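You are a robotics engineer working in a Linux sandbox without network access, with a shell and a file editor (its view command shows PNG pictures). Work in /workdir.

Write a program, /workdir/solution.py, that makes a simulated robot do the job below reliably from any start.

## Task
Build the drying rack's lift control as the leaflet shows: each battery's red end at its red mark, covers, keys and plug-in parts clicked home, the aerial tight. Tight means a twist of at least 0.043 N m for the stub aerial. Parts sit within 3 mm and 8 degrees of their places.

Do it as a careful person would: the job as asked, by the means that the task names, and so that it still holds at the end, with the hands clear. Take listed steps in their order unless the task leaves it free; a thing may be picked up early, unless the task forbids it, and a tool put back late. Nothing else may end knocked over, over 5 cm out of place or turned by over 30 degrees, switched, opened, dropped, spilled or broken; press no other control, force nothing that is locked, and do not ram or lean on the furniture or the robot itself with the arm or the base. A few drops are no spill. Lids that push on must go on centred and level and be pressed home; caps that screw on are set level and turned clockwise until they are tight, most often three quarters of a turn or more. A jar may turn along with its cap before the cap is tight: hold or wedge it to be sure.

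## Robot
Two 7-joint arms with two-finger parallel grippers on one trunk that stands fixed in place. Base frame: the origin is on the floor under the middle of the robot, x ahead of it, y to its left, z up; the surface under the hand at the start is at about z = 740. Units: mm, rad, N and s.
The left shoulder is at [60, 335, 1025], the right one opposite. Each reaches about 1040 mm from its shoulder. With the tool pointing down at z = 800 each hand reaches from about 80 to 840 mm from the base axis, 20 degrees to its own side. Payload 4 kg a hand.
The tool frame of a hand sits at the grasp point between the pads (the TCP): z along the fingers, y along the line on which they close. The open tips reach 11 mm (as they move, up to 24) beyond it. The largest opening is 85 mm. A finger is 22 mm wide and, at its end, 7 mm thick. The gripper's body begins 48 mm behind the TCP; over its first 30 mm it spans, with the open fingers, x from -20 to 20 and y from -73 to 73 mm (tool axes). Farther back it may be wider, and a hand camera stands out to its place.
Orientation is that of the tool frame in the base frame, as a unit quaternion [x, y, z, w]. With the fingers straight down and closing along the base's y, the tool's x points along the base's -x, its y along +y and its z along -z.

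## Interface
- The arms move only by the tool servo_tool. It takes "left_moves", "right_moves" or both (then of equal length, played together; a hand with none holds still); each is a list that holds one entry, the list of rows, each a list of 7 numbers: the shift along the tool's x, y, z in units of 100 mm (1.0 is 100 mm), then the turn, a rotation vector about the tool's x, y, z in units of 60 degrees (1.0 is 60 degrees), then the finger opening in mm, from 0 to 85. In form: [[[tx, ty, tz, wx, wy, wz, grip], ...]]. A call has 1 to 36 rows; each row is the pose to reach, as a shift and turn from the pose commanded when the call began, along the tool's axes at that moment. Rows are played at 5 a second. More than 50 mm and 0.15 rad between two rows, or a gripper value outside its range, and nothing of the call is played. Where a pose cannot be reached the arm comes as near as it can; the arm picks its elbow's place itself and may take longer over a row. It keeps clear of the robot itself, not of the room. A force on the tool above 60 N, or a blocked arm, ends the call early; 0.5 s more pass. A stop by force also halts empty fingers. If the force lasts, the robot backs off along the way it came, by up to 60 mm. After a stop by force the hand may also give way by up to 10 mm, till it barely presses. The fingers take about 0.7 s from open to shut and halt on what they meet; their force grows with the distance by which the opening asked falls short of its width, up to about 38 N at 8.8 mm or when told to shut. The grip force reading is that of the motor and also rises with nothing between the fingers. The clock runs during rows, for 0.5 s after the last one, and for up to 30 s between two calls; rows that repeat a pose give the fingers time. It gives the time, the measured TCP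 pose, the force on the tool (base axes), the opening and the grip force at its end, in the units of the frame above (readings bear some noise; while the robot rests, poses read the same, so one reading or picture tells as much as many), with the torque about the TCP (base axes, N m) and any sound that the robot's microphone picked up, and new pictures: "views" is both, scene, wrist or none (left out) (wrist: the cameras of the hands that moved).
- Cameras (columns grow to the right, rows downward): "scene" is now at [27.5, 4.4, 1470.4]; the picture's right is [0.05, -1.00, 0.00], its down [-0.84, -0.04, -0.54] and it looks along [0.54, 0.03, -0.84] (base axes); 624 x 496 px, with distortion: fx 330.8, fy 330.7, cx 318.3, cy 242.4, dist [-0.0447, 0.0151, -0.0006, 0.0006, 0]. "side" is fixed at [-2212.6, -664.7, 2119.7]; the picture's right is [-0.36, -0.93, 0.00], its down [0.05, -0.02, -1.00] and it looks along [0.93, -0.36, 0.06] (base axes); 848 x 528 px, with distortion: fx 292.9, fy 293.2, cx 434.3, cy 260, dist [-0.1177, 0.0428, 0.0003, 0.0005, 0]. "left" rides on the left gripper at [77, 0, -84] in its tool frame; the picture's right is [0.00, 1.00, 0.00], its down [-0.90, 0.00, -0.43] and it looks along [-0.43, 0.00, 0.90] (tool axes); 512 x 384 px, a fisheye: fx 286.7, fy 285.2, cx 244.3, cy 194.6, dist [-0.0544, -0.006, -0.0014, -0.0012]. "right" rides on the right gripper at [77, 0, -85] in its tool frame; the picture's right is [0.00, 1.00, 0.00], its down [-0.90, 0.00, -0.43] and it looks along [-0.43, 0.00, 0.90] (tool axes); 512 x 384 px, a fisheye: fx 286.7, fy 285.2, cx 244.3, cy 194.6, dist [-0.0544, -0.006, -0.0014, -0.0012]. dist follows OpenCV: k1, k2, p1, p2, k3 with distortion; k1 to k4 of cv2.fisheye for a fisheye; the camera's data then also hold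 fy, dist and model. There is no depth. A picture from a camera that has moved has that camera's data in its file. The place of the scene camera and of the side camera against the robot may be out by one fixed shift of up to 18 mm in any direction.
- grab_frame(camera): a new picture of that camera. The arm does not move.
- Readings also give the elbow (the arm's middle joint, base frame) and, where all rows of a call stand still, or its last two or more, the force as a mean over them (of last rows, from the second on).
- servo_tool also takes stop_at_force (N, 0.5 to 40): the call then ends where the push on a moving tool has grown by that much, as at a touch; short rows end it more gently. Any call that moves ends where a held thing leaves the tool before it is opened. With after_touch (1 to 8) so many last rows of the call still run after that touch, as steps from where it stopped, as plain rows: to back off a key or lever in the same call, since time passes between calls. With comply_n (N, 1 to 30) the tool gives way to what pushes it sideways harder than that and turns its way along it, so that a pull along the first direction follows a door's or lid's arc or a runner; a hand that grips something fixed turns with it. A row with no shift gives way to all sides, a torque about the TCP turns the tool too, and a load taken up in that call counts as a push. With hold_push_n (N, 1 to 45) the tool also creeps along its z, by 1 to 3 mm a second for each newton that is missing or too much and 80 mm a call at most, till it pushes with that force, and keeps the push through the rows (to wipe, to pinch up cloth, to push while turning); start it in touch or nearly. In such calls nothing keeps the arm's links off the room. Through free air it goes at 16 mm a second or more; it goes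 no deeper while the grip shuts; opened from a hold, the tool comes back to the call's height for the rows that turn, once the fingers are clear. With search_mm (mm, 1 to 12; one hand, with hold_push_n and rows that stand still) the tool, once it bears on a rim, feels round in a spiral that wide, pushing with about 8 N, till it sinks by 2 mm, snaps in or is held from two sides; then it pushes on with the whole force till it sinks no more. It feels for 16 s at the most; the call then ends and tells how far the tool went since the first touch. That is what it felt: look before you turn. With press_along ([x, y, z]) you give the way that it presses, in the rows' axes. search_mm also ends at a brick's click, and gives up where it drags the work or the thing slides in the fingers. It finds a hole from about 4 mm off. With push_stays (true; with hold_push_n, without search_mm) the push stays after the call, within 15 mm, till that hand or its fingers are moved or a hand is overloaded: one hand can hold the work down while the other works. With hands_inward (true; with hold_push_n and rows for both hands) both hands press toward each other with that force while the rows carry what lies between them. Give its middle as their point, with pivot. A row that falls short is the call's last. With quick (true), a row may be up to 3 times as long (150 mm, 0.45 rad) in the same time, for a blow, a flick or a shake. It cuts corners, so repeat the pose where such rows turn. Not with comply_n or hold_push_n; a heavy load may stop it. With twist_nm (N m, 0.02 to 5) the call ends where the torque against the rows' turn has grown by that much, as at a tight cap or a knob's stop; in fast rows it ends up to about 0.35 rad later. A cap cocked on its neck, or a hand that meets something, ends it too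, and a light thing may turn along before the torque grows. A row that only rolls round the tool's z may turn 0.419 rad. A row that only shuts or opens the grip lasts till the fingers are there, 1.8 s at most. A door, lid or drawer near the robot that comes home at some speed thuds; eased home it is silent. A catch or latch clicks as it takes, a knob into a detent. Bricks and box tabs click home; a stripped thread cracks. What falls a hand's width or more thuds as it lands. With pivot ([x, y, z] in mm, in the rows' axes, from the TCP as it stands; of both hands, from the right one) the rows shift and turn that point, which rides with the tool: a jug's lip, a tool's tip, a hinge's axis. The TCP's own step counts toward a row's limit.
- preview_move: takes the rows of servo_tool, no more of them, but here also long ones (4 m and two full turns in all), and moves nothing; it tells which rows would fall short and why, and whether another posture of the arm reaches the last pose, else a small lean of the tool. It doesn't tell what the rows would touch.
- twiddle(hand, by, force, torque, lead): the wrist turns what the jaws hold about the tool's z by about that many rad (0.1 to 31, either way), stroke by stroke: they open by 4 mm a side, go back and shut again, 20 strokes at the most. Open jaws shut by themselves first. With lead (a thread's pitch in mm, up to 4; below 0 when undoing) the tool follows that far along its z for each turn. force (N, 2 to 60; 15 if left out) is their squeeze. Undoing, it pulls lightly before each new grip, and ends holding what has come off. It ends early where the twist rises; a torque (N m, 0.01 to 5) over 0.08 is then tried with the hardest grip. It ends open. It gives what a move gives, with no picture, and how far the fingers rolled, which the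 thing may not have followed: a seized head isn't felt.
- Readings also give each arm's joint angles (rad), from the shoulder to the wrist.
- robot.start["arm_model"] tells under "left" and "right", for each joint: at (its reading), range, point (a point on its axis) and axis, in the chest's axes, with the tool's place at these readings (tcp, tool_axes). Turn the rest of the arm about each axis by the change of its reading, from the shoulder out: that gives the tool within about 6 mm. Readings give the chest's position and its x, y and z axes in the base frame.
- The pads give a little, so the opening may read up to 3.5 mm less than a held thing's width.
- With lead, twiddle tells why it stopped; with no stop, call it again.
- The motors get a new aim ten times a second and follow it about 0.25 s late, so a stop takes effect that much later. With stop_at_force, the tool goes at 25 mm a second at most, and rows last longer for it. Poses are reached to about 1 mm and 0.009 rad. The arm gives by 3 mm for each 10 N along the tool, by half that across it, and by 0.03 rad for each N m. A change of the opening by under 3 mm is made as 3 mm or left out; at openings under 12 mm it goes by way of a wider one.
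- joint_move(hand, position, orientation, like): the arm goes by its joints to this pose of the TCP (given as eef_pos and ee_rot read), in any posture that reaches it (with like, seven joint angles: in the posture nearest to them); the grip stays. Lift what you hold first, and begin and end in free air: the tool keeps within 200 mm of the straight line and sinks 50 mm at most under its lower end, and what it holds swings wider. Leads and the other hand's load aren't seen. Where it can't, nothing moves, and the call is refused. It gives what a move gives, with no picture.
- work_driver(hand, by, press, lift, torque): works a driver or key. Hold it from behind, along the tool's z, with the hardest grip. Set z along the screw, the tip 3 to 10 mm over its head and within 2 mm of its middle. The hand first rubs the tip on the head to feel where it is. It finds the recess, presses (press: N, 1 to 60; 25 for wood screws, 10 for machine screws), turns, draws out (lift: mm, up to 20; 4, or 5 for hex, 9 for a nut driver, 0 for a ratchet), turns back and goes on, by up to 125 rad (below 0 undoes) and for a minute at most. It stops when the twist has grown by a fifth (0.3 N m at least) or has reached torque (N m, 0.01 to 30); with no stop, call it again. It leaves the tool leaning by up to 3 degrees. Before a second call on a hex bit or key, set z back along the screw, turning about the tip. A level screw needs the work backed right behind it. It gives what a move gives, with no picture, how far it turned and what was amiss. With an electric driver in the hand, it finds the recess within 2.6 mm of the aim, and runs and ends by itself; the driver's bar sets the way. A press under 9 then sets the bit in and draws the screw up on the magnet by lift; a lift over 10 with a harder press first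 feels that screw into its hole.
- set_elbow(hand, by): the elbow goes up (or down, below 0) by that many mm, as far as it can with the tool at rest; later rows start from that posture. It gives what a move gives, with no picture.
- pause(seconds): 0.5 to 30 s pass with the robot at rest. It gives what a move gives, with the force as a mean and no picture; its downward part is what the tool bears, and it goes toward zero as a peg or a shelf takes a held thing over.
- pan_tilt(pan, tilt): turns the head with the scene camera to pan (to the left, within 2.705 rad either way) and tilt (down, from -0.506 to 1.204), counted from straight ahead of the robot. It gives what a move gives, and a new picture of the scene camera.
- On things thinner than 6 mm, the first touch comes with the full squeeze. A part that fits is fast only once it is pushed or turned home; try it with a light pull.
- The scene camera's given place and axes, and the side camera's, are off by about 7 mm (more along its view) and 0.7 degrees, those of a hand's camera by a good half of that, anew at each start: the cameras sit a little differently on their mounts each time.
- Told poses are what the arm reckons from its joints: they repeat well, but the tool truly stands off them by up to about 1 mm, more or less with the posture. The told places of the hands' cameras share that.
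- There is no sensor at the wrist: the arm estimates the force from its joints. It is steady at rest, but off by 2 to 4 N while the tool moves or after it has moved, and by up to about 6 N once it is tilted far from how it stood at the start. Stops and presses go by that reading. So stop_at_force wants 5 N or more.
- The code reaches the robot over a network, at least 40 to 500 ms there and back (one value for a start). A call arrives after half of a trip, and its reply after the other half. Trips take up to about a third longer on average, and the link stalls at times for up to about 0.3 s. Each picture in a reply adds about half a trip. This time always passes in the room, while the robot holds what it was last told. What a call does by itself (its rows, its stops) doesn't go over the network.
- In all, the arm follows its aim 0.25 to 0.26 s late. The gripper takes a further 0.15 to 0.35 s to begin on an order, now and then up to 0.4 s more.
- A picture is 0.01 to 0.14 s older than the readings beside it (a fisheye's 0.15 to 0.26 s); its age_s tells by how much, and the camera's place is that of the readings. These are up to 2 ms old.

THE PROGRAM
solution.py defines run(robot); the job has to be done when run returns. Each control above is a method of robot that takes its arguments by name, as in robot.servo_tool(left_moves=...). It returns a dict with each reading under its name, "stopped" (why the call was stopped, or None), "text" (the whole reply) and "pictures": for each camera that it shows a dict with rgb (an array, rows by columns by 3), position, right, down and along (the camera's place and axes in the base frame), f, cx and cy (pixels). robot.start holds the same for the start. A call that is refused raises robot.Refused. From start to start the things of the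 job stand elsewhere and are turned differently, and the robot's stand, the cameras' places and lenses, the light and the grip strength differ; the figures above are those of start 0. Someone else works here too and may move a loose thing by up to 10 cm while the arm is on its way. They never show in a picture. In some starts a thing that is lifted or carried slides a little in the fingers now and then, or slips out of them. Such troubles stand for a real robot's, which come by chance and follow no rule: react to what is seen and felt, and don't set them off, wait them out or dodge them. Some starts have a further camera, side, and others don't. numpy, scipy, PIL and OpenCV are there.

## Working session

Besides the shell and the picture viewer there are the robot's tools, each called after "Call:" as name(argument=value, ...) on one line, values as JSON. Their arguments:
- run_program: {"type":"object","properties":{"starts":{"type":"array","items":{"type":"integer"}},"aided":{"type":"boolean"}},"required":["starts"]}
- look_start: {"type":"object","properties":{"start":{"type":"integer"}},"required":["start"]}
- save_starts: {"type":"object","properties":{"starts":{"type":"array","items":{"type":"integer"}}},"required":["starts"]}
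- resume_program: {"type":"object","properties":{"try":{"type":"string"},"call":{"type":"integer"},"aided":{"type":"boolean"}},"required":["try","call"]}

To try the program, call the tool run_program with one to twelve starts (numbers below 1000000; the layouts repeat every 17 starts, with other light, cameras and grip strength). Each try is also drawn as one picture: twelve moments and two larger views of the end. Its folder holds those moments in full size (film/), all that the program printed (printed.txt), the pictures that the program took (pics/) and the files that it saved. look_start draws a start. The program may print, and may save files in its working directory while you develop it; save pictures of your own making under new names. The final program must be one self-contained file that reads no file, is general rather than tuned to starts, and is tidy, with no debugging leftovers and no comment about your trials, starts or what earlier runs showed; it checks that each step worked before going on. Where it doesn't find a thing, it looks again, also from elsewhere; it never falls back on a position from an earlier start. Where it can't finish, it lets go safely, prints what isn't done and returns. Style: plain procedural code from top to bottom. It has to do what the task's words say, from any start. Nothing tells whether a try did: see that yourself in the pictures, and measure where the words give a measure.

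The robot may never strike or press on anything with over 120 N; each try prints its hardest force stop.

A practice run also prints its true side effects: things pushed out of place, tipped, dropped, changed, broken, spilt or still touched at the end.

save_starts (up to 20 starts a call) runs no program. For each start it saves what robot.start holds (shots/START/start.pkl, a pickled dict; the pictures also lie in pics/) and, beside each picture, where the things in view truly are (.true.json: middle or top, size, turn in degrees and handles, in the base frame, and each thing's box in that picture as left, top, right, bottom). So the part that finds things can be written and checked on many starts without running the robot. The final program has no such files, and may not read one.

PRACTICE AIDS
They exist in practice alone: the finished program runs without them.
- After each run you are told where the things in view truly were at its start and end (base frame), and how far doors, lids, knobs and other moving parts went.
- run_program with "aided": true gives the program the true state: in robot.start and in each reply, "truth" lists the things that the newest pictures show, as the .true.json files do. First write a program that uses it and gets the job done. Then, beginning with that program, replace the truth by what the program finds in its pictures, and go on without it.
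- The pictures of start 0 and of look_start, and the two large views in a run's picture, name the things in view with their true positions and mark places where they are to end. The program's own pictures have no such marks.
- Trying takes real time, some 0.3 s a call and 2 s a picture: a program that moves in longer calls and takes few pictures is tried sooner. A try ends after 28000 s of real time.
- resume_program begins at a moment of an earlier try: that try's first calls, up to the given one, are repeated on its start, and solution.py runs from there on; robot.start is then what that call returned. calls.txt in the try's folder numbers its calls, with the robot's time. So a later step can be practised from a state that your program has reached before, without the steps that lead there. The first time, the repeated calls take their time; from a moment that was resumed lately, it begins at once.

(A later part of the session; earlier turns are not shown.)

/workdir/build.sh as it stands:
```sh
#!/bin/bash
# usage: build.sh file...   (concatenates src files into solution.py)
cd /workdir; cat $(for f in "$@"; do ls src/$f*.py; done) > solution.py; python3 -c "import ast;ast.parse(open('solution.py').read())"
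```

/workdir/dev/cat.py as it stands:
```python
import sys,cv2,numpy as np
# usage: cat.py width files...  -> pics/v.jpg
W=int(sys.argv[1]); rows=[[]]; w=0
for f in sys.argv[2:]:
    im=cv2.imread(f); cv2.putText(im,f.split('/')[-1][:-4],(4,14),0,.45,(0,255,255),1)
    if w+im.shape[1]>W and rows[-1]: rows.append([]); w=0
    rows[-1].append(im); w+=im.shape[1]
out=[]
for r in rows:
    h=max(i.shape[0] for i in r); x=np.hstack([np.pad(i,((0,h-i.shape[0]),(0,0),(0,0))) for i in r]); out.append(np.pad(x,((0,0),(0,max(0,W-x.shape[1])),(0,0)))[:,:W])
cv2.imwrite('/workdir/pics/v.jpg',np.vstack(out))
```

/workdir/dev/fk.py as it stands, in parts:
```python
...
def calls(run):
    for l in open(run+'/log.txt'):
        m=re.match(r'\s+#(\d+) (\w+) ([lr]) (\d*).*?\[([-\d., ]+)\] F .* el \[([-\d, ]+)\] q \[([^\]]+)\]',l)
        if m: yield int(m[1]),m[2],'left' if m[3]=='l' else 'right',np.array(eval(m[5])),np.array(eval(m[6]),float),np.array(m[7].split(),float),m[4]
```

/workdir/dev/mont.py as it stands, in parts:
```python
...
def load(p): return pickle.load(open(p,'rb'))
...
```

View /workdir/pics/v.jpg

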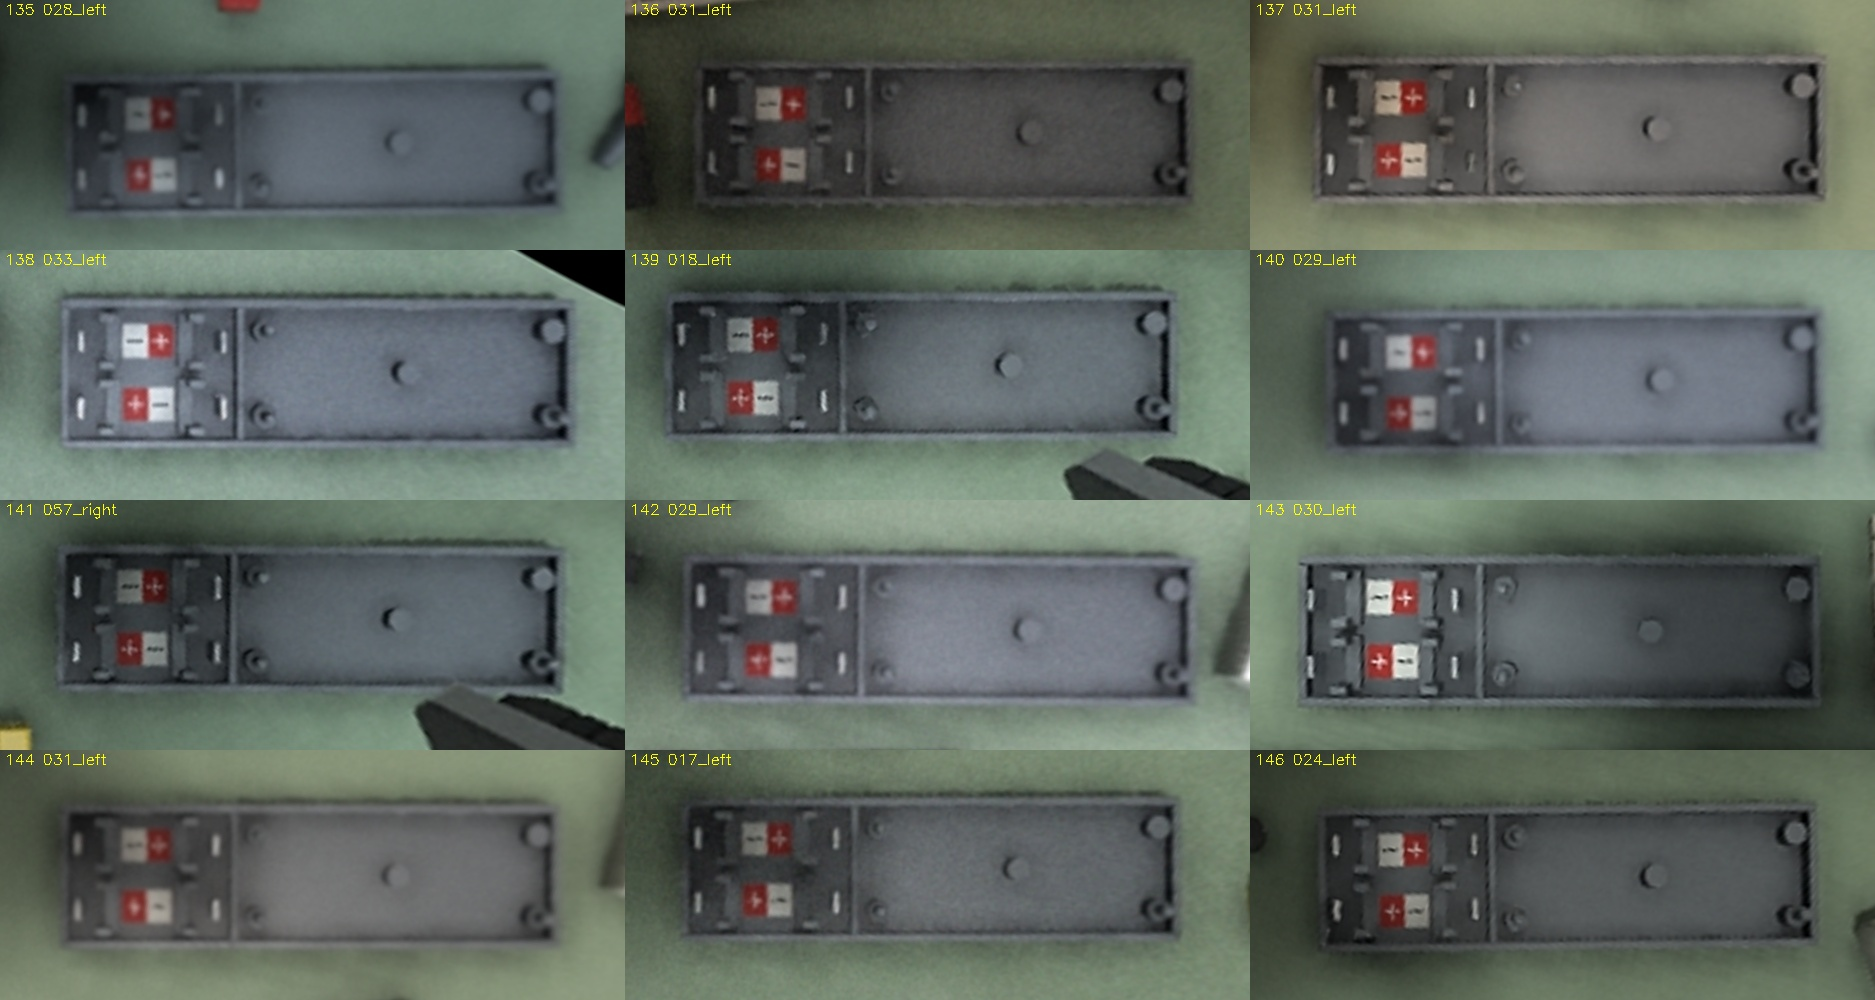

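```bash
cd /workdir; cp solution.py dev/solution_051.py; mkdir -p bak051; cp src/[a-h]_*.py bak051/; for s in 112 121 124 125; do echo == $s; grep -i "twid\|twist" runs/050_start$s/log.txt | tail -2 | cut -c1-330; done; grep -v "#D" src/d_arm.py | sed -n 1,110p; ./build.sh a_ b_ c_ d_ e_ f_ g_ h_ z_
```

```text
== 112
  #427 twidd l  {'hand': 'left', 'by': 2.2689280275926285, 'force': 20, 'torque': 0.05, 'lead': 1.5} [635.6, 156.5, 797.1] F [-0.7, 0.3, -1.5] g 28.5 el [384, 238, 1277] q [0.3 0.9 0.  1.2 0.  1.  0.2] fingers rolled: 0.384 strokes: 2 stopped: the twist at the wrist rose to the torque asked for
  #430 twidd l  {'hand': 'left', 'by': 0.5, 'force': 20, 'torque': 0.075, 'lead': 1.5} [635.3, 157.6, 797.4] F [0.4, -0.7, -2.0] g 28.2 el [380, 225, 1277] q [ 0.3  0.9  0.1  1.2 -0.1  1.  -0.1] fingers rolled: 0.035 strokes: 2 stopped: the twist at the wrist rose to the torque asked for
== 121
  #398 twidd r  {'hand': 'right', 'by': 3.141592653589793, 'force': 20, 'torque': 0.05, 'lead': 1.5} [545.1, -21.1, 796.8] F [-1.7, 0.8, -0.8] g 28.5 el [330, -150, 1293] q [ 0.6  0.9  0.1  1.3 -0.1  0.9  0. ] fingers rolled: 2.513 strokes: 3 stopped: the twist at the wrist rose to the torque asked for
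  #401 twidd r  {'hand': 'right', 'by': 0.5, 'force': 20, 'torque': 0.075, 'lead': 1.5} [545.3, -21.9, 797.5] F [-1.4, 2.2, -0.2] g 27.9 el [373, -219, 1283] q [ 0.4  0.9 -0.4  1.3  0.4  1.   1.5] fingers rolled: 0.035 strokes: 2 stopped: the twist at the wrist rose to the torque asked for
== 124
  #455 twidd r  {'hand': 'right', 'by': 1.9198621771937625, 'force': 20, 'torque': 0.05, 'lead': 1.5} [554.5, 9.5, 796.9] F [1.2, 0.7, -1.2] g 27.9 el [318, -113, 1276] q [ 0.7  0.9  0.2  1.2 -0.2  1.  -1.2] fingers rolled: 1.257 strokes: 3 stopped: the twist at the wrist rose to the torque asked for
  #458 twidd r  {'hand': 'right', 'by': 0.5, 'force': 20, 'torque': 0.075, 'lead': 1.5} [555.4, 10.8, 797.4] F [-1.2, 2.2, -1.7] g 28.3 el [347, -154, 1277] q [ 0.6  0.9 -0.1  1.2  0.1  1.  -0.2] fingers rolled: 0.035 strokes: 2 stopped: the twist at the wrist rose to the torque asked for
== 125
  #477 twidd l  {'hand': 'left', 'by': 3.141592653589793, 'force': 20, 'torque': 0.05, 'lead': 1.5} [609.9, 70.3, 797.7] F [-0.1, -0.6, 1.0] g 28.1 el [375, 200, 1271] q [ 0.4  0.9 -0.1  1.2  0.1  1.  -0. ] fingers rolled: 2.513 strokes: 3 stopped: the twist at the wrist rose to the torque asked for
  #482 twidd l  {'hand': 'left', 'by': 0.5, 'force': 20, 'torque': 0.075, 'lead': 1.5} [610.2, 71.5, 797.4] F [0.1, -0.6, 1.1] g 28.4 el [346, 137, 1266] q [ 0.6  1.   0.4  1.2 -0.3  1.  -1.6] fingers rolled: 0.035 strokes: 2 stopped: the twist at the wrist rose to the torque asked for

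# ---------------------------------------------------------------- the arms

UPPER_ARM, FOREARM, WRIST = 421.0, 314.0, 309.5
EYE = np.array([77.0, 0.0, -84.0])
TABLE, HOVER = 740.0, 45.0
HOME = np.array([320.0, 320.0])


def take(reply):
    """Keeps the readings of a reply."""
    S.reply = reply
    S.clicks += any(line.startswith("heard") and "snap" in line for line in reply["text"].split("\n"))
    S.tool = {h: frame(reply[h + "_eef_pos"], Rotation.from_quat(reply[h + "_ee_rot"]).as_matrix()) for h in HANDS}
    return reply


def opening(hand):
    return S.reply[hand + "_grip_width"]


def posture(hand, T):
    """The arm at a tool pose with its elbow up: its spare reach, its wrist's bend and roll."""
    shoulder = np.array(S.reply["chest position"]) + np.array([60, 335 * SIDE[hand], 0]) @ S.reply["chest axes"]
    wrist = T[:3, 3] - WRIST * T[:3, 2]
    span, line = norm(wrist - shoulder), unit(wrist - shoulder)
    along = min((UPPER_ARM ** 2 - FOREARM ** 2 + span ** 2) / (2 * span), UPPER_ARM)
    elbow = shoulder + along * line + np.sqrt(UPPER_ARM ** 2 - along ** 2) * unit(UP - line * line[2])
    back = (elbow - wrist) @ T[:3, :3]
    inward = np.cross(np.cross(elbow - shoulder, wrist - elbow), wrist - elbow)
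    return SimpleNamespace(shoulder=shoulder, elbow=elbow, wrist=wrist, spare=UPPER_ARM + FOREARM - span, span=span,
                           ahead=(elbow - shoulder)[:2] @ unit(line[:2]), bend=between(back, -UP),
                           flex=90 - between(inward, T[:3, 2]), roll=heading(back) % 360, bearing=heading(line))


def tool_axes(yaw, lean=(0, 0, 0)):
    return tilted(lean) @ turn("z", yaw) @ DOWN


def leans_of(*angles):
    """No lean, and leans by these angles to eight sides."""
    return [np.zeros(3)] + [turn("z", side)[:, 0] * angle for side in range(0, 360, 45) for angle in angles]


def yaw_and_lean(T):
    lean = swing(-UP, T[:3, 2])
    return heading(-(tilted(-lean) @ T[:3, 0])), lean


def glide(start, end, step=40.0, roll=0.0):
    """Poses from start to end; of the two ways to turn, the one nearer to roll is taken."""
    (yaw0, lean0), (yaw1, lean1) = yaw_and_lean(start), yaw_and_lean(end)
    change, shift = roll + wrap(yaw1 - yaw0 - roll), end[:3, 3] - start[:3, 3]
    n = int(max(norm(shift) / step, (abs(change) + norm(lean1 - lean0)) / 7.5)) + 1
    return [frame(start[:3, 3] + t * shift, tool_axes(yaw0 + t * change, lean0 + t * (lean1 - lean0)))
            for t in np.arange(1, n + 1) / n]


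def winding(hand, goal):
    """By how much the tool has to yaw to get to the goal without the wrist passing its stop."""
    now = 180 - SIDE[hand] * np.degrees(S.reply[hand + "_joint angles"][6])
    yaws = []
    for T, roll in ((S.aim[hand], now), (goal, posture(hand, goal).roll)):
        rough = roll + posture(hand, T).bearing
        yaws.append(rough + wrap(yaw_and_lean(T)[0] - rough))
    return yaws[1] - yaws[0]


def play(hand, poses, grip=None, **options):
    """Moves the tool through the poses.

    The commanded pose isn't told: it is reckoned, and drawn toward the measured one.
    """
    S.grip[hand] = S.grip[hand] if grip is None else float(np.clip(grip, 0, 85))
    for k in range(0, len(poses), 36):
        steps = [inv(S.aim[hand]) @ T for T in poses[k:k + 36]]
        rows = [[*map(float, np.r_[T[:3, 3] / 100, rotvec(T[:3, :3]) / 60]), S.grip[hand]] for T in steps]
        reply = take(S.robot.servo_tool(**{hand + "_moves": [rows]}, views="none", **options))
        aim = S.aim[hand] @ steps[-1]
        off = inv(aim) @ S.tool[hand]
        off = np.r_[off[:3, 3], rotvec(off[:3, :3])]
        lost = reply["stopped"] or ("out of reach" in reply["text"] and (norm(off[:3]) > 2.5 or norm(off[3:]) > 1.5))
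        S.aim[hand] = S.tool[hand] if lost else aim if options else aim @ nudge(off / 2)
        if S.load and hand == S.hand and (opening(hand) < 6 or "left the tool" in (reply["stopped"] or "")):
            item, S.load = S.load, None
            raise Trouble("the %s slipped out" % item.kind)
        if lost:
            break
    return reply


def move(hand, *poses, grip=None, step=40.0, rest=0, **options):
    """Moves straight from pose to pose, then rests for so many rows."""
    rows = [S.aim[hand]]
    for T in poses:
        rows += glide(rows[-1], T, step)
    return play(hand, rows[1:] + rows[-1:] * rest, grip, **options)


def off_wall(points):
    return S.wall - apply(inv(S.desk), np.array(points))[..., 1]


def raise_elbow(hand):
    """Brings the elbow back up if it has strayed far, or toward the wall."""
    top, elbow = posture(hand, S.tool[hand]).elbow, S.reply[hand + "_elbow"]
    if norm(top - elbow) > 80 or off_wall(elbow) < min(off_wall(top) - 30, 190):
        take(S.robot.set_elbow(hand=hand, by=100))
        S.aim[hand] = S.tool[hand]
```

Call:
run_program(starts=[137,140,143], aided=true)

```text
start 137: the program ran to its end; ended at 1796 s after 827 calls; force stops 0; side effects: none; picture: runs/052_start137/film.png
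truly, at the start (base frame, mm): control back shell middle [527.0, 60.0, 748.0], turned -45.0 degrees; battery middle [337.0, 222.0, 747.0], turned 38.0 degrees; battery middle [470.0, 192.0, 747.0], turned -147.0 degrees; circuit board middle [281.0, 107.0, 753.0], turned -151.0 degrees; radio module middle [476.0, -4.0, 745.0], turned -79.0 degrees; buzzer middle [432.0, 160.0, 745.0], turned -48.0 degrees; control face plate middle [527.0, -127.0, 749.0], turned -56.0 degrees; battery cover middle [667.0, -123.0, 749.0], turned -36.0 degrees; dimmer wheel middle [601.0, 77.0, 747.0], turned -34.0 degrees; stub aerial middle [650.0, -19.0, 748.0], turned 46.0 degrees; green key cap middle [407.0, 61.0, 748.0], turned -160.0 degrees; red key cap middle [694.0, -47.0, 748.0], turned 167.0 degrees; blue key cap middle [799.0, -67.0, 748.0], turned 127.0 degrees; yellow key cap middle [612.0, -240.0, 748.0], turned 3.0 degrees; control leaflet middle [642.0, 176.0, 887.0], turned -45.0 degrees; battery rest middle [408.0, 225.0, 743.0], turned -45.0 degrees
truly, at the end (base frame, mm): control back shell middle [532.0, 61.0, 748.0], turned -49.0 degrees; circuit board middle [555.0, 35.0, 763.0], turned -49.0 degrees; control face plate middle [555.0, 35.0, 759.0], turned -49.0 degrees; battery cover middle [489.0, 110.0, 759.0], turned 131.0 degrees; dimmer wheel middle [595.0, 7.0, 776.0], turned 154.0 degrees; stub aerial middle [538.0, 73.0, 792.0], turned -171.0 degrees; green key cap middle [522.0, 54.0, 769.0], turned 41.0 degrees; red key cap middle [538.0, 36.0, 769.0], turned 41.0 degrees; blue key cap middle [554.0, 18.0, 769.0], turned 41.0 degrees; yellow key cap middle [570.0, 0.0, 769.0], turned -139.0 degrees; battery rest middle [408.0, 225.0,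 743.0], turned -45.0 degrees; board rest middle [343.0, 145.0, 744.0], turned -45.0 degrees; control leaflet middle [642.0, 176.0, 887.0], turned -45.0 degrees; large gear middle [696.0, -230.0, 744.0], turned -45.0 degrees; guide roller middle [721.0, -332.0, 753.0], turned -45.0 degrees
Trying again, as the battery is not where it was.
The lift control is built.
calls 827 clock 1796.3 cpu 97

start 140: the program ran to its end; ended at 2393 s after 1050 calls; force stops 0; side effects: none; picture: runs/052_start140/film.png
truly, at the start (base frame, mm): control back shell middle [616.0, 8.0, 748.0], turned -46.0 degrees; battery middle [523.0, 158.0, 751.0], turned -37.0 degrees; battery middle [550.0, 193.0, 751.0], turned -37.0 degrees; circuit board middle [418.0, 55.0, 760.0], turned -115.0 degrees; radio module middle [344.0, 109.0, 745.0], turned 22.0 degrees; buzzer middle [470.0, 198.0, 745.0], turned 57.0 degrees; control face plate middle [555.0, -97.0, 749.0], turned 119.0 degrees; battery cover middle [795.0, -163.0, 749.0], turned -156.0 degrees; dimmer wheel middle [694.0, -109.0, 747.0], turned -55.0 degrees; stub aerial middle [667.0, -180.0, 748.0], turned -80.0 degrees; green key cap middle [720.0, -218.0, 748.0], turned -113.0 degrees; red key cap middle [464.0, -22.0, 748.0], turned -122.0 degrees; blue key cap middle [503.0, -161.0, 748.0], turned 4.0 degrees; yellow key cap middle [667.0, -322.0, 748.0], turned 60.0 degrees; large gear middle [767.0, -301.0, 744.0], turned -45.0 degrees; board rest middle [414.0, 74.0, 744.0], turned -45.0 degrees
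truly, at the end (base frame, mm): control back shell middle [621.0, 10.0, 748.0], turned -52.0 degrees; control face plate middle [643.0, -18.0, 759.0], turned -52.0 degrees; battery cover middle [581.0, 61.0, 759.0], turned -51.0 degrees; dimmer wheel middle [682.0, -47.0, 776.0], turned 97.0 degrees; stub aerial middle [628.0, 22.0, 792.0], turned -97.0 degrees; green key cap middle [612.0, 4.0, 769.0], turned -52.0 degrees; red key cap middle [627.0, -15.0, 769.0], turned 128.0 degrees; blue key cap middle [642.0, -34.0, 769.0], turned -52.0 degrees; yellow key cap middle [656.0, -53.0, 769.0], turned -142.0 degrees; battery rest middle [539.0, 176.0, 743.0], turned -36.0 degrees; board rest middle [413.0, 74.0, 744.0], turned -45.0 degrees; large gear middle [767.0, -301.0, 744.0], turned -45.0 degrees
Trying again, as the battery slipped out.
Trying again, as the buzzer slipped out.
Trying again, as the wheel is not where it was.
Trying again, as the red slipped out.
The lift control is built.
calls 1050 clock 2393.2 cpu 213

start 143: the program ran to its end; ended at 1987 s after 786 calls; force stops 0; side effects: none; picture: runs/052_start143/film.png
truly, at the start (base frame, mm): control back shell middle [584.0, 133.0, 748.0], turned 136.0 degrees; battery middle [412.0, 246.0, 747.0], turned -117.0 degrees; battery middle [490.0, 248.0, 751.0], turned -42.0 degrees; circuit board middle [388.0, 116.0, 759.0], turned 133.0 degrees; radio module middle [344.0, 47.0, 745.0], turned -111.0 degrees; buzzer middle [497.0, 36.0, 745.0], turned -63.0 degrees; control face plate middle [560.0, -37.0, 749.0], turned -57.0 degrees; battery cover middle [715.0, -45.0, 749.0], turned -142.0 degrees; dimmer wheel middle [420.0, 6.0, 747.0], turned -140.0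 degrees; stub aerial middle [654.0, -177.0, 748.0], turned -110.0 degrees; green key cap middle [677.0, 10.0, 748.0], turned 168.0 degrees; red key cap middle [434.0, -45.0, 748.0], turned -73.0 degrees; blue key cap middle [620.0, -114.0, 748.0], turned -46.0 degrees; yellow key cap middle [695.0, -145.0, 748.0], turned -81.0 degrees; battery rest middle [475.0, 231.0, 743.0], turned -42.0 degrees; control leaflet middle [710.0, 169.0, 887.0], turned -44.0 degrees
truly, at the end (base frame, mm): control back shell middle [588.0, 136.0, 748.0], turned 134.0 degrees; circuit board middle [564.0, 161.0, 763.0], turned 134.0 degrees; control face plate middle [564.0, 161.0, 759.0], turned 134.0 degrees; battery cover middle [633.0, 88.0, 759.0], turned -46.0 degrees; dimmer wheel middle [522.0, 187.0, 776.0], turned 36.0 degrees; stub aerial middle [582.0, 124.0, 792.0], turned -17.0 degrees; green key cap middle [597.0, 143.0, 769.0], turned 134.0 degrees; red key cap middle [580.0, 161.0, 769.0], turned 44.0 degrees; blue key cap middle [564.0, 178.0, 769.0], turned -47.0 degrees; yellow key cap middle [547.0, 195.0, 769.0], turned 134.0 degrees; battery rest middle [476.0, 232.0, 743.0], turned -42.0 degrees; board rest middle [414.0, 146.0, 744.0], turned -45.0 degrees; control leaflet middle [710.0, 169.0, 887.0], turned -44.0 degrees
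Trying again, as the red is not where it was.
The lift control is built.
calls 786 clock 1986.2 cpu 93
```

```bash
cd /workdir; cat > dev/calls.py <<'EOF'
import sys,glob,json
run=sys.argv[1]; lo,hi=int(sys.argv[2]),int(sys.argv[3])
pics=sorted([f for f in glob.glob(f'runs/{run}/pics/*.png') if not f.split('/')[-1].startswith('000')],key=lambda f:int(f.split('/')[-1].split('_')[0]))
t0=0;k=0;out=[]
for l in open(f'runs/{run}/calls.txt'):
    n,t,_,name=l.split()[:4]; n=int(n); t=float(t); tag=''
    if name in('grab_frame','pan_tilt'):
        f=pics[k];k+=1;c=json.load(open(f[:-4]+'.json'))
        if lo<=n<=hi: out.append(f"\n#{n} {f.split('/')[-1][:-4]} {[round(x) for x in c['position']]}:")
    elif lo<=n<=hi: out.append(f"{'' if name=='servo_tool' else name[:3]}{t-t0:.1f}")
    t0=t
print(' '.join(out))
EOF
python3 dev/calls.py 051_start137 300 400; python3 dev/calls.py 051_start143 660 825
```

```text
2.5 1.3 
#302 346_left [621, -89, 901]: 3.6 2.7 2.2 0.9 5.1 
#308 353_right [723, -165, 896]: 3.4 
#310 355_right [730, -167, 895]: 1.3 2.0 2.5 
#314 359_right [729, -168, 850]: 1.7 4.3 
#317 362_right [483, -2, 905]: 2.9 
#319 364_right [537, 52, 889]: 2.4 3.1 2.7 1.6 1.9 
#325 370_right [536, 51, 900]: 7.9 
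#327 373_right [481, -66, 908]: 6.3 
#329 375_right [570, -196, 906]: 6.9 
#331 377_right [485, -63, 895]: 1.4 2.1 2.2 
#335 381_right [485, -62, 849]: 1.6 set1.7 3.1 
#339 385_right [446, 34, 907]: 2.9 
#341 387_right [500, 89, 891]: 2.7 1.0 3.3 2.5 1.9 1.8 
#348 395_right [500, 88, 900]: 2.9 1.1 4.2 1.6 9.5 1.2 
#355 402_right [610, -63, 892]: set2.2 6.4 
#358 406_right [680, 24, 885]: 4.7 
#360 408_right [686, 21, 905]: 1.3 2.1 2.2 1.5 5.3 1.1 3.0 0.9 1.9 2.1 8.2 
#372 420_right [438, 4, 884]: set2.0 7.5 
#375 424_right [541, -75, 885]: 4.7 
#377 426_right [583, -124, 818]: 1.4 2.1 2.2 1.5 7.9 0.8 1.1 3.1 0.8 1.9 2.1 set1.8 7.8 1.1 
#392 442_right [528, -60, 885]: 7.8 
#394 444_right [424, 17, 885]: 8.7 1.9 
#397 447_right [478, -99, 896]: 1.3 2.1 2.2

#660 722_right [478, -138, 858]: 8.5 4.1 
#663 725_right [403, 59, 852]: 9.5 3.0 
#666 728_right [470, -165, 838]: 1.6 2.3 2.5 1.7 8.3 1.3 3.3 1.1 2.1 2.5 set3.2 7.2 
#679 741_right [553, 2, 884]: 6.7 
#681 744_right [478, 113, 886]: 7.3 3.1 2.8 1.3 
#686 749_left [584, 100, 905]: 1.7 2.3 2.6 
#690 753_left [584, 100, 860]: 2.0 2.8 2.3 1.1 
#695 758_left [630, 103, 909]: 2.5 3.6 2.8 2.1 2.1 
#701 764_left [630, 103, 918]: 2.9 2.2 2.3 1.1 set1.6 6.7 
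#708 771_right [543, -24, 842]: set2.4 8.3 1.9 
#712 775_right [696, -203, 841]: 4.7 
#714 777_right [704, -207, 838]: 1.6 2.4 3.1 1.8 8.3 1.8 1.3 3.3 1.1 2.2 2.3 set2.2 6.3 
#728 792_right [554, 3, 883]: 6.8 
#730 794_right [479, 114, 885]: 7.4 3.0 2.5 1.8 
#735 799_left [585, 99, 905]: 1.6 2.3 2.6 2.2 2.1 1.9 2.8 2.1 
#744 808_left [481, 255, 1010]: 3.4 2.7 1.3 
#748 812_left [440, 186, 1009]: 2.9 2.7 1.8 
#752 816_left [495, 52, 1010]: 3.9 2.7 1.9 
#756 820_left [623, 18, 1010]: 2.1 2.0 2.3 2.7 
#761 825_left [655, -86, 1008]: 3.4 2.7 1.4 
#765 830_left [753, -127, 1005]: 3.1 2.3 2.5 2.6 1.4 set1.7 5.3 
#773 838_right [478, 67, 1010]: 6.2 
#775 840_right [641, 34, 1009]: set3.0 5.9 
#778 843_right [655, -109, 1010]: 6.3 
#780 845_right [801, -182, 1009]: 5.2 
#782 847_right [825, -278, 1010]: 4.8 
#784 849_right [931, -326, 1006]: 3.7 
#786 851_right [898, -472, 987]: 14.2 1.7 
#789 854_right [371, 4, 871]: set2.8 8.1 4.2 
#793 858_right [500, -54, 874]: set2.4 5.6 
#796 862_right [535, 62, 873]: 5.9 
#798 864_right [418, 98, 873]: 12.8 3.5 2.8 2.3 set1.9 2.0 
#805 871_left [387, -7, 904]: 1.7 2.3 2.5 
#809 875_left [388, -6, 860]: 2.0 2.6 2.5 2.5 1.1 
#815 881_left [614, 122, 910]: 2.6 3.5 2.9 2.1 2.2 
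#821 887_left [614, 123, 919]: 2.4 2.4 2.9 1.0
```

```bash
cd /workdir; printf 'def run(robot):\n    print(robot.start["stopped"], [(k, robot.start[k]) for k in robot.start if k.endswith(("_pos", "contact_force", "grip_width"))])\n' > solution.py; python3 dev/cat.py 1600 runs/051_start143/pics/{794_right,799_left,812_left}.png; python3 dev/calls.py 051_start140 150 480 | awk '{print}' | cut -c1-110 | grep -v ", 10[01][0-9]\]"
```

```text
#150 181_left [620, -19, 890]: 2.1 1.6 1.8 1.8 1.8 
#156 188_left [444, 122, 909]: 2.4 1.8 1.9 1.0 5.2 
#162 195_right [350, 97, 904]: 5.6 1.9 3.0 2.6 
#167 200_left [384, -25, 902]: 3.5 
#169 202_left [486, 29, 909]: 4.3 1.8 set1.5 2.0 set1.2 1.6 
#176 210_left [380, -10, 898]: 1.3 2.0 2.4 
#180 214_left [380, -9, 853]: 1.6 1.9 1.9 1.4 2.2 2.2 1.6 
#204 240_left [712, -149, 986]: 2.5 1.8 1.8 2.0 1.6 5.8 
#226 264_right [899, -539, 987]: 37.3 
#228 267_right [518, 46, 891]: 8.1 2.0 
#231 270_right [519, -120, 891]: set2.1 4.4 
#234 273_right [654, -119, 890]: 5.3 
#236 275_right [648, 9, 910]: 20.0 5.6 3.0 1.8 set1.8 3.1 
#243 283_right [522, 36, 890]: 8.1 2.0 
#246 286_right [521, -130, 889]: set2.0 4.5 
#249 290_right [656, -130, 891]: 5.3 
#251 292_right [649, 0, 909]: 20.4 5.5 3.0 1.9 set1.7 3.0 
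#258 300_right [526, 20, 891]: 6.4 2.1 2.2 2.2 2.3 
#264 306_left [510, -130, 891]: 2.7 2.3 2.2 1.8 5.1 
#270 313_right [661, -146, 890]: 5.3 
#272 315_right [654, -16, 910]: 30.1 4.2 
#314 360_right [524, 29, 880]: 6.3 2.1 2.0 2.0 2.1 1.2 
#321 367_left [510, -121, 880]: 2.6 2.1 2.0 2.0 1.0 5.2 
#328 375_right [661, -137, 881]: 5.3 
#330 377_right [654, -9, 900]: 20.4 5.9 3.0 1.8 set2.1 3.0 
#337 384_right [533, 22, 880]: 6.4 2.2 2.0 2.2 2.0 1.2 
#344 392_left [517, -128, 880]: 2.6 2.0 2.0 2.1 1.0 5.2 
#351 399_right [668, -145, 880]: 5.3 
#353 401_right [662, -17, 900]: 20.7 
#355 404_right [610, -75, 912]: 1.3 2.0 0.8 2.6 2.2 1.9 1.4 6.5 
#377 427_right [898, -421, 986]: 3.4 
#379 429_right [927, -568, 987]: 7.4 2.2 2.3 
#405 456_right [526, 13, 880]: 6.4 2.0 2.0 2.1 2.0 1.3 
#412 463_left [509, -137, 881]: 3.4 2.8 2.0 2.0 1.0 5.1 
#419 470_right [662, -154, 880]: 5.3 
#421 472_right [655, -25, 900]: 21.3 5.0 3.0 1.8 3.6 
#427 479_right [535, 7, 880]: 6.4 2.8 2.0 2.0 2.0 2.0 
#434 486_left [519, -144, 880]: 2.6 2.1 2.1 2.0 1.0 5.1 
#441 493_right [669, -159, 879]: 5.3 
#443 495_right [663, -31, 900]: 19.4 
#445 498_right [685, -175, 890]: 1.3 2.0 2.4 
#449 502_right [685, -174, 845]: 1.7 set1.9 2.2 
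#453 506_right [676, -162, 899]: 3.0 
#455 508_right [729, -108, 884]: 4.1 3.1 2.7 1.8 1.9 
#461 514_right [728, -108, 896]: 3.9 2.0 4.0 1.7 
#466 519_right [696, -71, 896]: 6.6 2.1 2.0 2.0 1.6 
#472 525_left [432, 250, 880]: 2.4 2.0 1.8 1.8 1.4 
#478 532_left [522, 160, 879]: 3.2 1.4
```

Call:
resume_program(try="051_start143", call=738)

```text
start 143: the program ran to its end; ended at 1858 s after 0 calls; force stops 1, the hardest at 60 N; side effects: none; picture: runs/053_start143/film.png
truly, at the start (base frame, mm): control back shell middle [584.0, 133.0, 748.0], turned 136.0 degrees; battery middle [412.0, 246.0, 747.0], turned -117.0 degrees; battery middle [490.0, 248.0, 751.0], turned -42.0 degrees; circuit board middle [388.0, 116.0, 759.0], turned 133.0 degrees; radio module middle [344.0, 47.0, 745.0], turned -111.0 degrees; buzzer middle [497.0, 36.0, 745.0], turned -63.0 degrees; control face plate middle [560.0, -37.0, 749.0], turned -57.0 degrees; battery cover middle [715.0, -45.0, 749.0], turned -142.0 degrees; dimmer wheel middle [420.0, 6.0, 747.0], turned -140.0 degrees; stub aerial middle [654.0, -177.0, 748.0], turned -110.0 degrees; green key cap middle [677.0, 10.0, 748.0], turned 168.0 degrees; red key cap middle [434.0, -45.0, 748.0], turned -73.0 degrees; blue key cap middle [620.0, -114.0, 748.0], turned -46.0 degrees; yellow key cap middle [695.0, -145.0, 748.0], turned -81.0 degrees; battery rest middle [475.0, 231.0, 743.0], turned -42.0 degrees; control leaflet middle [710.0, 169.0, 887.0], turned -44.0 degrees
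truly, at the end (base frame, mm): control back shell middle [587.0, 136.0, 748.0], turned 131.0 degrees; battery middle [640.0, 94.0, 755.0], turned -49.0 degrees; battery middle [621.0, 78.0, 755.0], turned 131.0 degrees; circuit board middle [565.0, 162.0, 763.0], turned 131.0 degrees; radio module middle [561.0, 148.0, 758.0], turned -48.0 degrees; buzzer middle [542.0, 170.0, 758.0], turned -154.0 degrees; control face plate middle [565.0, 162.0, 759.0], turned 131.0 degrees; battery cover middle [630.0, 86.0, 759.0], turned -50.0 degrees; dimmer wheel middle [525.0, 189.0, 776.0], turned 94.0 degrees; stub aerial middle [581.0, 123.0, 792.0], turned -141.0 degrees; green key cap middle [597.0, 142.0, 769.0], turned -50.0 degrees; red key cap middle [581.0, 160.0, 769.0], turned -139.0 degrees; blue key cap middle [459.0, 22.0, 750.0], turned -67.0 degrees; yellow key cap middle [550.0, 197.0, 769.0], turned -140.0 degrees; board rest middle [415.0, 146.0, 744.0], turned -45.0 degrees; battery rest middle [475.0, 231.0, 743.0], turned -42.0 degrees
None [('left_eef_pos', [517.3, 62.0, 775.9]), ('left_contact_force', [-2.7, -0.5, 0.2]), ('left_grip_width', 0.0), ('right_eef_pos', [341.0, -320.3, 868.9]), ('right_contact_force', [-0.1, 2.5, -0.6]), ('right_grip_width', 85.0)]
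```

View /workdir/pics/v.jpg

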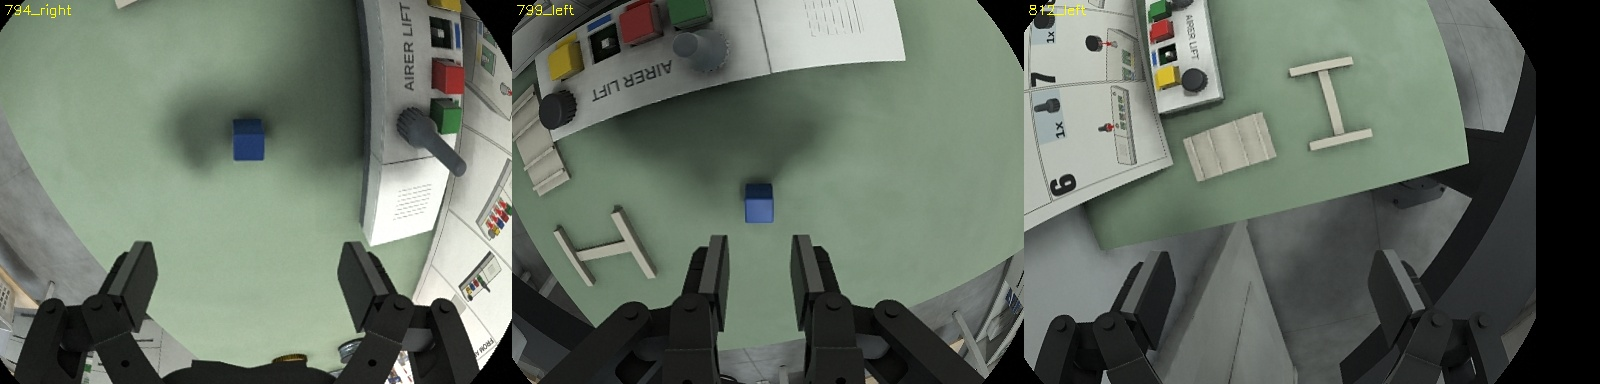

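```bash
cd /workdir; grep -h -B2 -A1 -i "above 60\|60 N\|overload" runs/04[4-9]*/log.txt runs/050*/log.txt | cut -c1-250 | head -40; echo; python3 dev/calls.py 051_start143 55 660 | sed 's/_left//;s/_right//;s/\[.*\]//' | awk 'NF>6' | cut -c1-100
```

```text
6.3 1.7 23.0 2.7 2.9 set1.7 1.5 
#62 084 : 3.2 2.9 2.5 2.3 2.3 set2.0 1.7 
#70 094 : 2.6 2.4 2.6 2.5 
#75 100 : 3.1 2.7 set2.0 1.5 
#88 114 : 2.1 2.8 2.7 2.7 2.5 1.6 
#95 123 : 2.4 3.6 2.9 2.2 2.1 
#101 130 : 2.8 1.6 4.3 2.0 
#106 135 : 3.7 2.3 2.4 1.7 
#115 145 : 3.1 2.8 2.5 2.5 2.3 2.4 set2.1 2.8 
#124 156 : 2.7 2.7 2.7 2.7 
#129 161 : set2.2 3.0 2.6 2.2 
#138 171 : 2.1 2.2 2.2 2.4 
#143 177 : 2.4 3.2 3.0 2.1 2.2 
#149 183 : 2.8 1.6 4.4 2.0 
#165 201 : set2.0 3.4 3.1 3.0 2.5 
#175 212 : 1.7 2.4 2.8 1.7 2.9 3.0 1.1 1.3 3.4 1.1 2.2 2.3 2.8 
#189 227 : 3.4 2.7 1.1 7.8 
#194 233 : 7.2 2.8 2.8 2.5 
#203 243 : 4.7 2.9 set1.4 1.1 
#212 253 : 2.1 3.1 2.7 1.2 
#220 261 : 3.3 3.4 2.5 2.3 2.1 
#226 268 : 3.5 1.5 4.2 1.9 
#231 273 : 3.1 2.4 2.2 7.0 
#238 281 : 6.9 3.5 2.8 1.6 
#247 290 : 2.0 3.2 2.3 1.1 
#252 296 : 2.5 3.1 2.7 2.2 2.1 
#262 306 : 3.4 2.9 3.0 1.7 
#267 312 : 4.3 2.8 2.3 set1.9 2.5 
#277 322 : 2.2 2.4 2.3 1.5 
#282 327 : 2.5 3.3 2.6 2.2 2.1 
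#288 334 : 2.9 1.7 4.0 3.9 1.9 3.3 2.3 1.5 
#308 355 : 2.1 2.3 2.7 2.1 
#316 363 : 3.0 3.2 3.0 2.0 2.1 
#329 377 : 4.4 2.9 1.5 5.9 
#343 392 : 3.1 1.4 3.6 3.2 2.0 2.0 
#350 399 : 3.2 1.4 4.7 4.4 1.9 6.3 
#361 411 : 1.7 2.3 2.6 1.7 4.4 1.3 3.7 2.0 2.3 8.8 
#374 425 : 6.9 3.2 2.8 2.9 
#379 430 : 1.6 2.3 2.7 1.7 3.4 3.6 3.2 1.4 3.4 1.1 2.2 2.3 3.9 3.2 2.5 2.0 
#396 448 : 2.7 2.1 2.3 2.3 2.7 
#413 466 : 2.6 2.5 1.1 1.1 2.6 1.1 1.3 2.5 1.1 1.2 2.6 1.1 2.1 1.3 
#428 481 : 2.7 2.8 1.1 1.1 3.1 twi9.7 
#435 488 : set2.9 2.0 2.2 2.6 2.2 set1.8 twi9.6 
#443 497 : set2.7 2.6 2.2 2.3 2.2 set2.0 twi9.5 
#451 505 : set2.6 2.4 2.1 2.4 2.2 twi9.7 
#458 513 : 2.6 2.0 2.3 2.3 1.4 twi9.9 
#465 520 : set2.8 2.1 2.2 2.5 2.2 set1.8 twi9.6 
#473 528 : set2.7 2.0 2.1 2.3 2.2 twi16.3 
#480 536 : 3.1 1.6 twi12.1 2.2 2.1 
#486 542 : 3.6 2.8 1.6 6.9 
#494 550 : 6.6 2.8 3.0 1.4 
#503 560 : 2.1 3.1 2.8 1.9 
#508 565 : 2.6 3.1 2.7 2.1 2.1 
#514 571 : 2.8 2.0 2.5 2.4 1.2 
#520 577 : 3.2 2.6 2.7 2.5 2.5 1.3 6.2 
#530 588 : 1.9 2.3 2.8 1.8 6.2 1.3 3.4 1.2 2.6 2.4 set2.8 7.2 
#546 604 : 7.3 4.0 2.5 2.1 set1.4 2.0 
#557 616 : 2.1 2.1 2.1 1.6 
#562 621 : 2.4 3.8 2.1 2.2 
#567 626 : 2.8 1.9 2.2 2.3 1.9 set1.7 5.6 
#580 639 : 1.6 2.3 2.8 1.7 4.5 1.5 3.5 2.1 2.3 5.7 3.7 2.4 2.1 
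#594 654 : 2.5 2.1 2.6 1.3 8.6 
#600 660 : set3.7 7.7 3.4 2.9 2.7 
#606 666 : 1.6 2.3 2.6 1.7 3.5 3.7 3.5 1.3 3.3 1.1 2.1 2.3 set2.3 3.6 3.2 2.4 set2.2 2.4 
#625 686 : 2.8 2.3 2.5 2.8 1.6 
#631 692 : 3.9 2.5 2.3 2.4 1.3 
#641 702 : 2.0 2.1 set1.5 1.9 set1.5 1.7 
#648 709 : 2.5 3.6 2.0 2.1 
#653 714 : 2.8 2.2 2.1 2.3 1.7 6.9 
```

Call:
resume_program(try="051_start143", call=294)

```text
start 143: the program ran to its end; ended at 710 s after 0 calls; force stops 1, the hardest at 60 N; side effects: none; picture: runs/054_start143/film.png
truly, at the start (base frame, mm): control back shell middle [584.0, 133.0, 748.0], turned 136.0 degrees; battery middle [412.0, 246.0, 747.0], turned -117.0 degrees; battery middle [490.0, 248.0, 751.0], turned -42.0 degrees; circuit board middle [388.0, 116.0, 759.0], turned 133.0 degrees; radio module middle [344.0, 47.0, 745.0], turned -111.0 degrees; buzzer middle [497.0, 36.0, 745.0], turned -63.0 degrees; control face plate middle [560.0, -37.0, 749.0], turned -57.0 degrees; battery cover middle [715.0, -45.0, 749.0], turned -142.0 degrees; dimmer wheel middle [420.0, 6.0, 747.0], turned -140.0 degrees; stub aerial middle [654.0, -177.0, 748.0], turned -110.0 degrees; green key cap middle [677.0, 10.0, 748.0], turned 168.0 degrees; red key cap middle [434.0, -45.0, 748.0], turned -73.0 degrees; blue key cap middle [620.0, -114.0, 748.0], turned -46.0 degrees; yellow key cap middle [695.0, -145.0, 748.0], turned -81.0 degrees; battery rest middle [475.0, 231.0, 743.0], turned -42.0 degrees; control leaflet middle [710.0, 169.0, 887.0], turned -44.0 degrees
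truly, at the end (base frame, mm): control back shell middle [586.0, 131.0, 748.0], turned 135.0 degrees; battery middle [641.0, 94.0, 755.0], turned -45.0 degrees; battery middle [624.0, 76.0, 755.0], turned 135.0 degrees; circuit board middle [561.0, 156.0, 763.0], turned 135.0 degrees; radio module middle [558.0, 142.0, 758.0], turned -44.0 degrees; buzzer middle [538.0, 162.0, 758.0], turned -150.0 degrees; control face plate middle [560.0, -37.0, 749.0], turned -57.0 degrees; battery cover middle [715.0, -45.0, 749.0], turned -142.0 degrees; dimmer wheel middle [420.0, 6.0, 747.0], turned -140.0 degrees; stub aerial middle [654.0, -177.0, 748.0], turned -110.0 degrees; green key cap middle [677.0, 10.0, 748.0], turned 168.0 degrees; red key cap middle [434.0, -45.0, 748.0], turned -73.0 degrees; blue key cap middle [620.0, -114.0, 748.0], turned -46.0 degrees; yellow key cap middle [695.0, -145.0, 748.0], turned -81.0 degrees; control leaflet middle [710.0, 169.0, 887.0], turned -44.0 degrees; battery rest middle [475.0, 231.0, 743.0], turned -42.0 degrees
None [('left_eef_pos', [615.6, 75.7, 821.0]), ('left_contact_force', [-1.5, 0.6, -1.1]), ('left_grip_width', 84.6), ('right_eef_pos', [339.2, -319.8, 869.8]), ('right_contact_force', [-0.4, 2.0, -0.8]), ('right_grip_width', 85.0)]
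```

Call:
resume_program(try="051_start140", call=359)

```text
start 140: the program ran to its end; ended at 911 s after 0 calls; force stops 1, the hardest at 60 N; side effects: ct board is still touched; picture: runs/055_start140/film.png
truly, at the start (base frame, mm): control back shell middle [616.0, 8.0, 748.0], turned -46.0 degrees; battery middle [523.0, 158.0, 751.0], turned -37.0 degrees; battery middle [550.0, 193.0, 751.0], turned -37.0 degrees; circuit board middle [418.0, 55.0, 760.0], turned -115.0 degrees; radio module middle [344.0, 109.0, 745.0], turned 22.0 degrees; buzzer middle [470.0, 198.0, 745.0], turned 57.0 degrees; control face plate middle [555.0, -97.0, 749.0], turned 119.0 degrees; battery cover middle [795.0, -163.0, 749.0], turned -156.0 degrees; dimmer wheel middle [694.0, -109.0, 747.0], turned -55.0 degrees; stub aerial middle [667.0, -180.0, 748.0], turned -80.0 degrees; green key cap middle [720.0, -218.0, 748.0], turned -113.0 degrees; red key cap middle [464.0, -22.0, 748.0], turned -122.0 degrees; blue key cap middle [503.0, -161.0, 748.0], turned 4.0 degrees; yellow key cap middle [667.0, -322.0, 748.0], turned 60.0 degrees; large gear middle [767.0, -301.0, 744.0], turned -45.0 degrees; board rest middle [414.0, 74.0, 744.0], turned -45.0 degrees
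truly, at the end (base frame, mm): control back shell middle [617.0, 8.0, 748.0], turned -46.0 degrees; battery middle [581.0, 63.0, 755.0], turned -46.0 degrees; battery middle [563.0, 46.0, 755.0], turned 134.0 degrees; circuit board middle [593.0, -71.0, 754.0], turned -51.0 degrees; radio module middle [344.0, 109.0, 745.0], turned 22.0 degrees; buzzer middle [470.0, 198.0, 745.0], turned 57.0 degrees; control face plate middle [548.0, -109.0, 749.0], turned 125.0 degrees; battery cover middle [795.0, -163.0, 749.0], turned -156.0 degrees; dimmer wheel middle [694.0, -109.0, 747.0], turned -55.0 degrees; stub aerial middle [667.0, -180.0, 748.0], turned -80.0 degrees; green key cap middle [720.0, -218.0, 748.0], turned -113.0 degrees; red key cap middle [464.0, -22.0, 748.0], turned -122.0 degrees; blue key cap middle [503.0, -161.0, 748.0], turned 4.0 degrees; yellow key cap middle [667.0, -322.0, 748.0], turned 60.0 degrees; control leaflet middle [772.0, 45.0, 887.0], turned -46.0 degrees; large gear middle [767.0, -301.0, 744.0], turned -45.0 degrees
stopped in row 6 (right hand): the held thing left the tool; the commanded pose is now the measured one [('left_eef_pos', [341.0, 319.4, 870.4]), ('left_contact_force', [1.2, -0.6, -0.3]), ('left_grip_width', 85.2), ('right_eef_pos', [638.7, -108.0, 769.5]), ('right_contact_force', [0.0, 0.4, 1.2]), ('right_grip_width', 10.8)]
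```

```bash
cd /workdir; python3 dev/calls.py 051_start137 60 700 | sed 's/_left//;s/_right//;s/\[.*\]//' | awk 'NF>6' | cut -c1-100
```

```text
#62 081 : 14.1 3.1 2.3 2.2 1.5 6.0 1.4 20.7 2.4 2.5 set1.2 1.5 
#75 098 : 2.6 set1.3 2.3 set1.3 1.4 
#81 105 : 2.4 2.3 2.4 2.0 2.0 1.7 set1.7 1.9 1.0 
#91 117 : 2.0 1.8 2.1 2.7 set1.5 0.8 
#98 125 : 3.3 2.1 1.7 set1.2 1.7 set1.2 1.3 
#110 138 : 1.7 1.5 1.4 1.9 2.1 1.0 
#117 146 : 1.9 3.2 2.3 1.9 1.9 
#123 153 : 2.3 1.3 3.6 1.7 
#128 158 : 3.2 2.1 2.1 0.8 
#141 173 : 2.5 set1.3 2.5 set1.3 2.1 0.8 
#148 180 : 3.8 2.0 2.3 1.9 1.8 1.9 1.4 set1.3 1.5 
#162 196 : 1.6 1.8 1.7 1.9 2.0 
#168 202 : 2.0 2.9 2.7 1.8 1.9 
#174 209 : 2.4 1.2 3.8 1.6 
#179 214 : 3.5 2.4 2.5 1.3 
#187 223 : 3.2 2.7 2.9 2.5 1.6 
#193 229 : 2.6 2.5 2.8 1.3 
#206 244 : 1.7 2.1 2.2 2.0 
#214 252 : 3.1 3.0 2.3 1.9 1.9 
#220 259 : 3.5 1.3 4.0 1.7 
#225 264 : 3.6 2.1 2.3 2.5 
#230 270 : set1.6 2.2 2.3 2.3 1.9 
#244 284 : 1.6 2.2 1.9 1.2 
#249 290 : 2.6 2.9 2.6 1.9 1.8 
#255 296 : 2.8 1.9 2.0 1.7 1.9 0.8 
#262 304 : 2.2 1.9 2.1 2.0 2.3 2.9 
#275 317 : 1.6 2.7 2.5 2.1 1.8 
#281 324 : 2.0 2.5 0.8 0.9 2.3 0.9 0.8 2.8 2.5 1.9 1.9 
#293 337 : 2.4 1.5 3.9 1.6 3.1 2.3 2.5 1.3 
#302 346 : 3.6 2.7 2.2 0.9 5.1 
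#319 364 : 2.4 3.1 2.7 1.6 1.9 
#341 387 : 2.7 1.0 3.3 2.5 1.9 1.8 
#348 395 : 2.9 1.1 4.2 1.6 9.5 1.2 
#360 408 : 1.3 2.1 2.2 1.5 5.3 1.1 3.0 0.9 1.9 2.1 8.2 
#377 426 : 1.4 2.1 2.2 1.5 7.9 0.8 1.1 3.1 0.8 1.9 2.1 set1.8 7.8 1.1 
#401 451 : 1.7 set1.8 7.8 1.3 
#427 480 : 4.8 twi12.4 1.7 1.8 
#436 489 : 7.2 2.1 2.1 1.7 1.4 set1.2 1.7 1.5 
#449 503 : 1.7 set1.3 1.6 2.1 2.1 1.0 
#456 510 : 2.7 2.3 0.8 0.9 2.2 0.9 0.8 2.9 2.7 1.9 1.8 
#472 526 : 3.4 2.9 2.7 2.7 set1.4 1.9 
#479 534 : 3.2 2.4 2.3 2.5 2.9 1.2 
#486 541 : 1.2 2.1 2.5 1.5 3.2 3.7 set2.3 2.0 1.1 3.4 1.7 2.1 5.1 3.1 set1.5 2.3 set1.8 0.8 
#505 561 : 2.8 2.4 2.9 2.6 1.7 
#511 567 : 3.7 set1.9 2.3 0.8 
#524 580 : 2.1 3.3 2.5 1.7 1.9 
#530 586 : 3.0 2.3 2.2 2.5 2.1 
#536 593 : 3.0 2.3 2.1 2.0 1.1 4.3 
#545 602 : 1.3 2.0 2.3 1.4 6.1 1.1 3.3 1.9 2.1 set2.1 7.1 
#562 620 : 1.2 2.1 2.5 1.4 4.9 1.1 3.0 0.9 1.9 2.0 8.9 
#585 643 : 2.1 3.5 2.7 1.8 1.9 
#591 650 : 6.3 2.0 2.1 1.9 1.9 1.8 2.1 1.4 
#600 659 : 2.5 2.0 1.9 1.9 2.0 2.1 1.5 6.4 
#611 670 : 1.3 2.0 2.5 1.5 5.9 1.0 3.1 0.9 1.8 2.1 set2.0 6.0 
#636 696 : 2.1 3.9 2.0 1.9 
#649 710 : 1.3 2.1 2.3 1.4 5.4 1.1 3.2 2.1 2.0 4.9 
#665 726 : 1.2 2.1 2.4 1.5 4.9 1.1 3.1 0.8 1.9 2.1 set2.1 8.8 
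#691 753 : 2.1 3.4 2.7 1.8 1.9 
```

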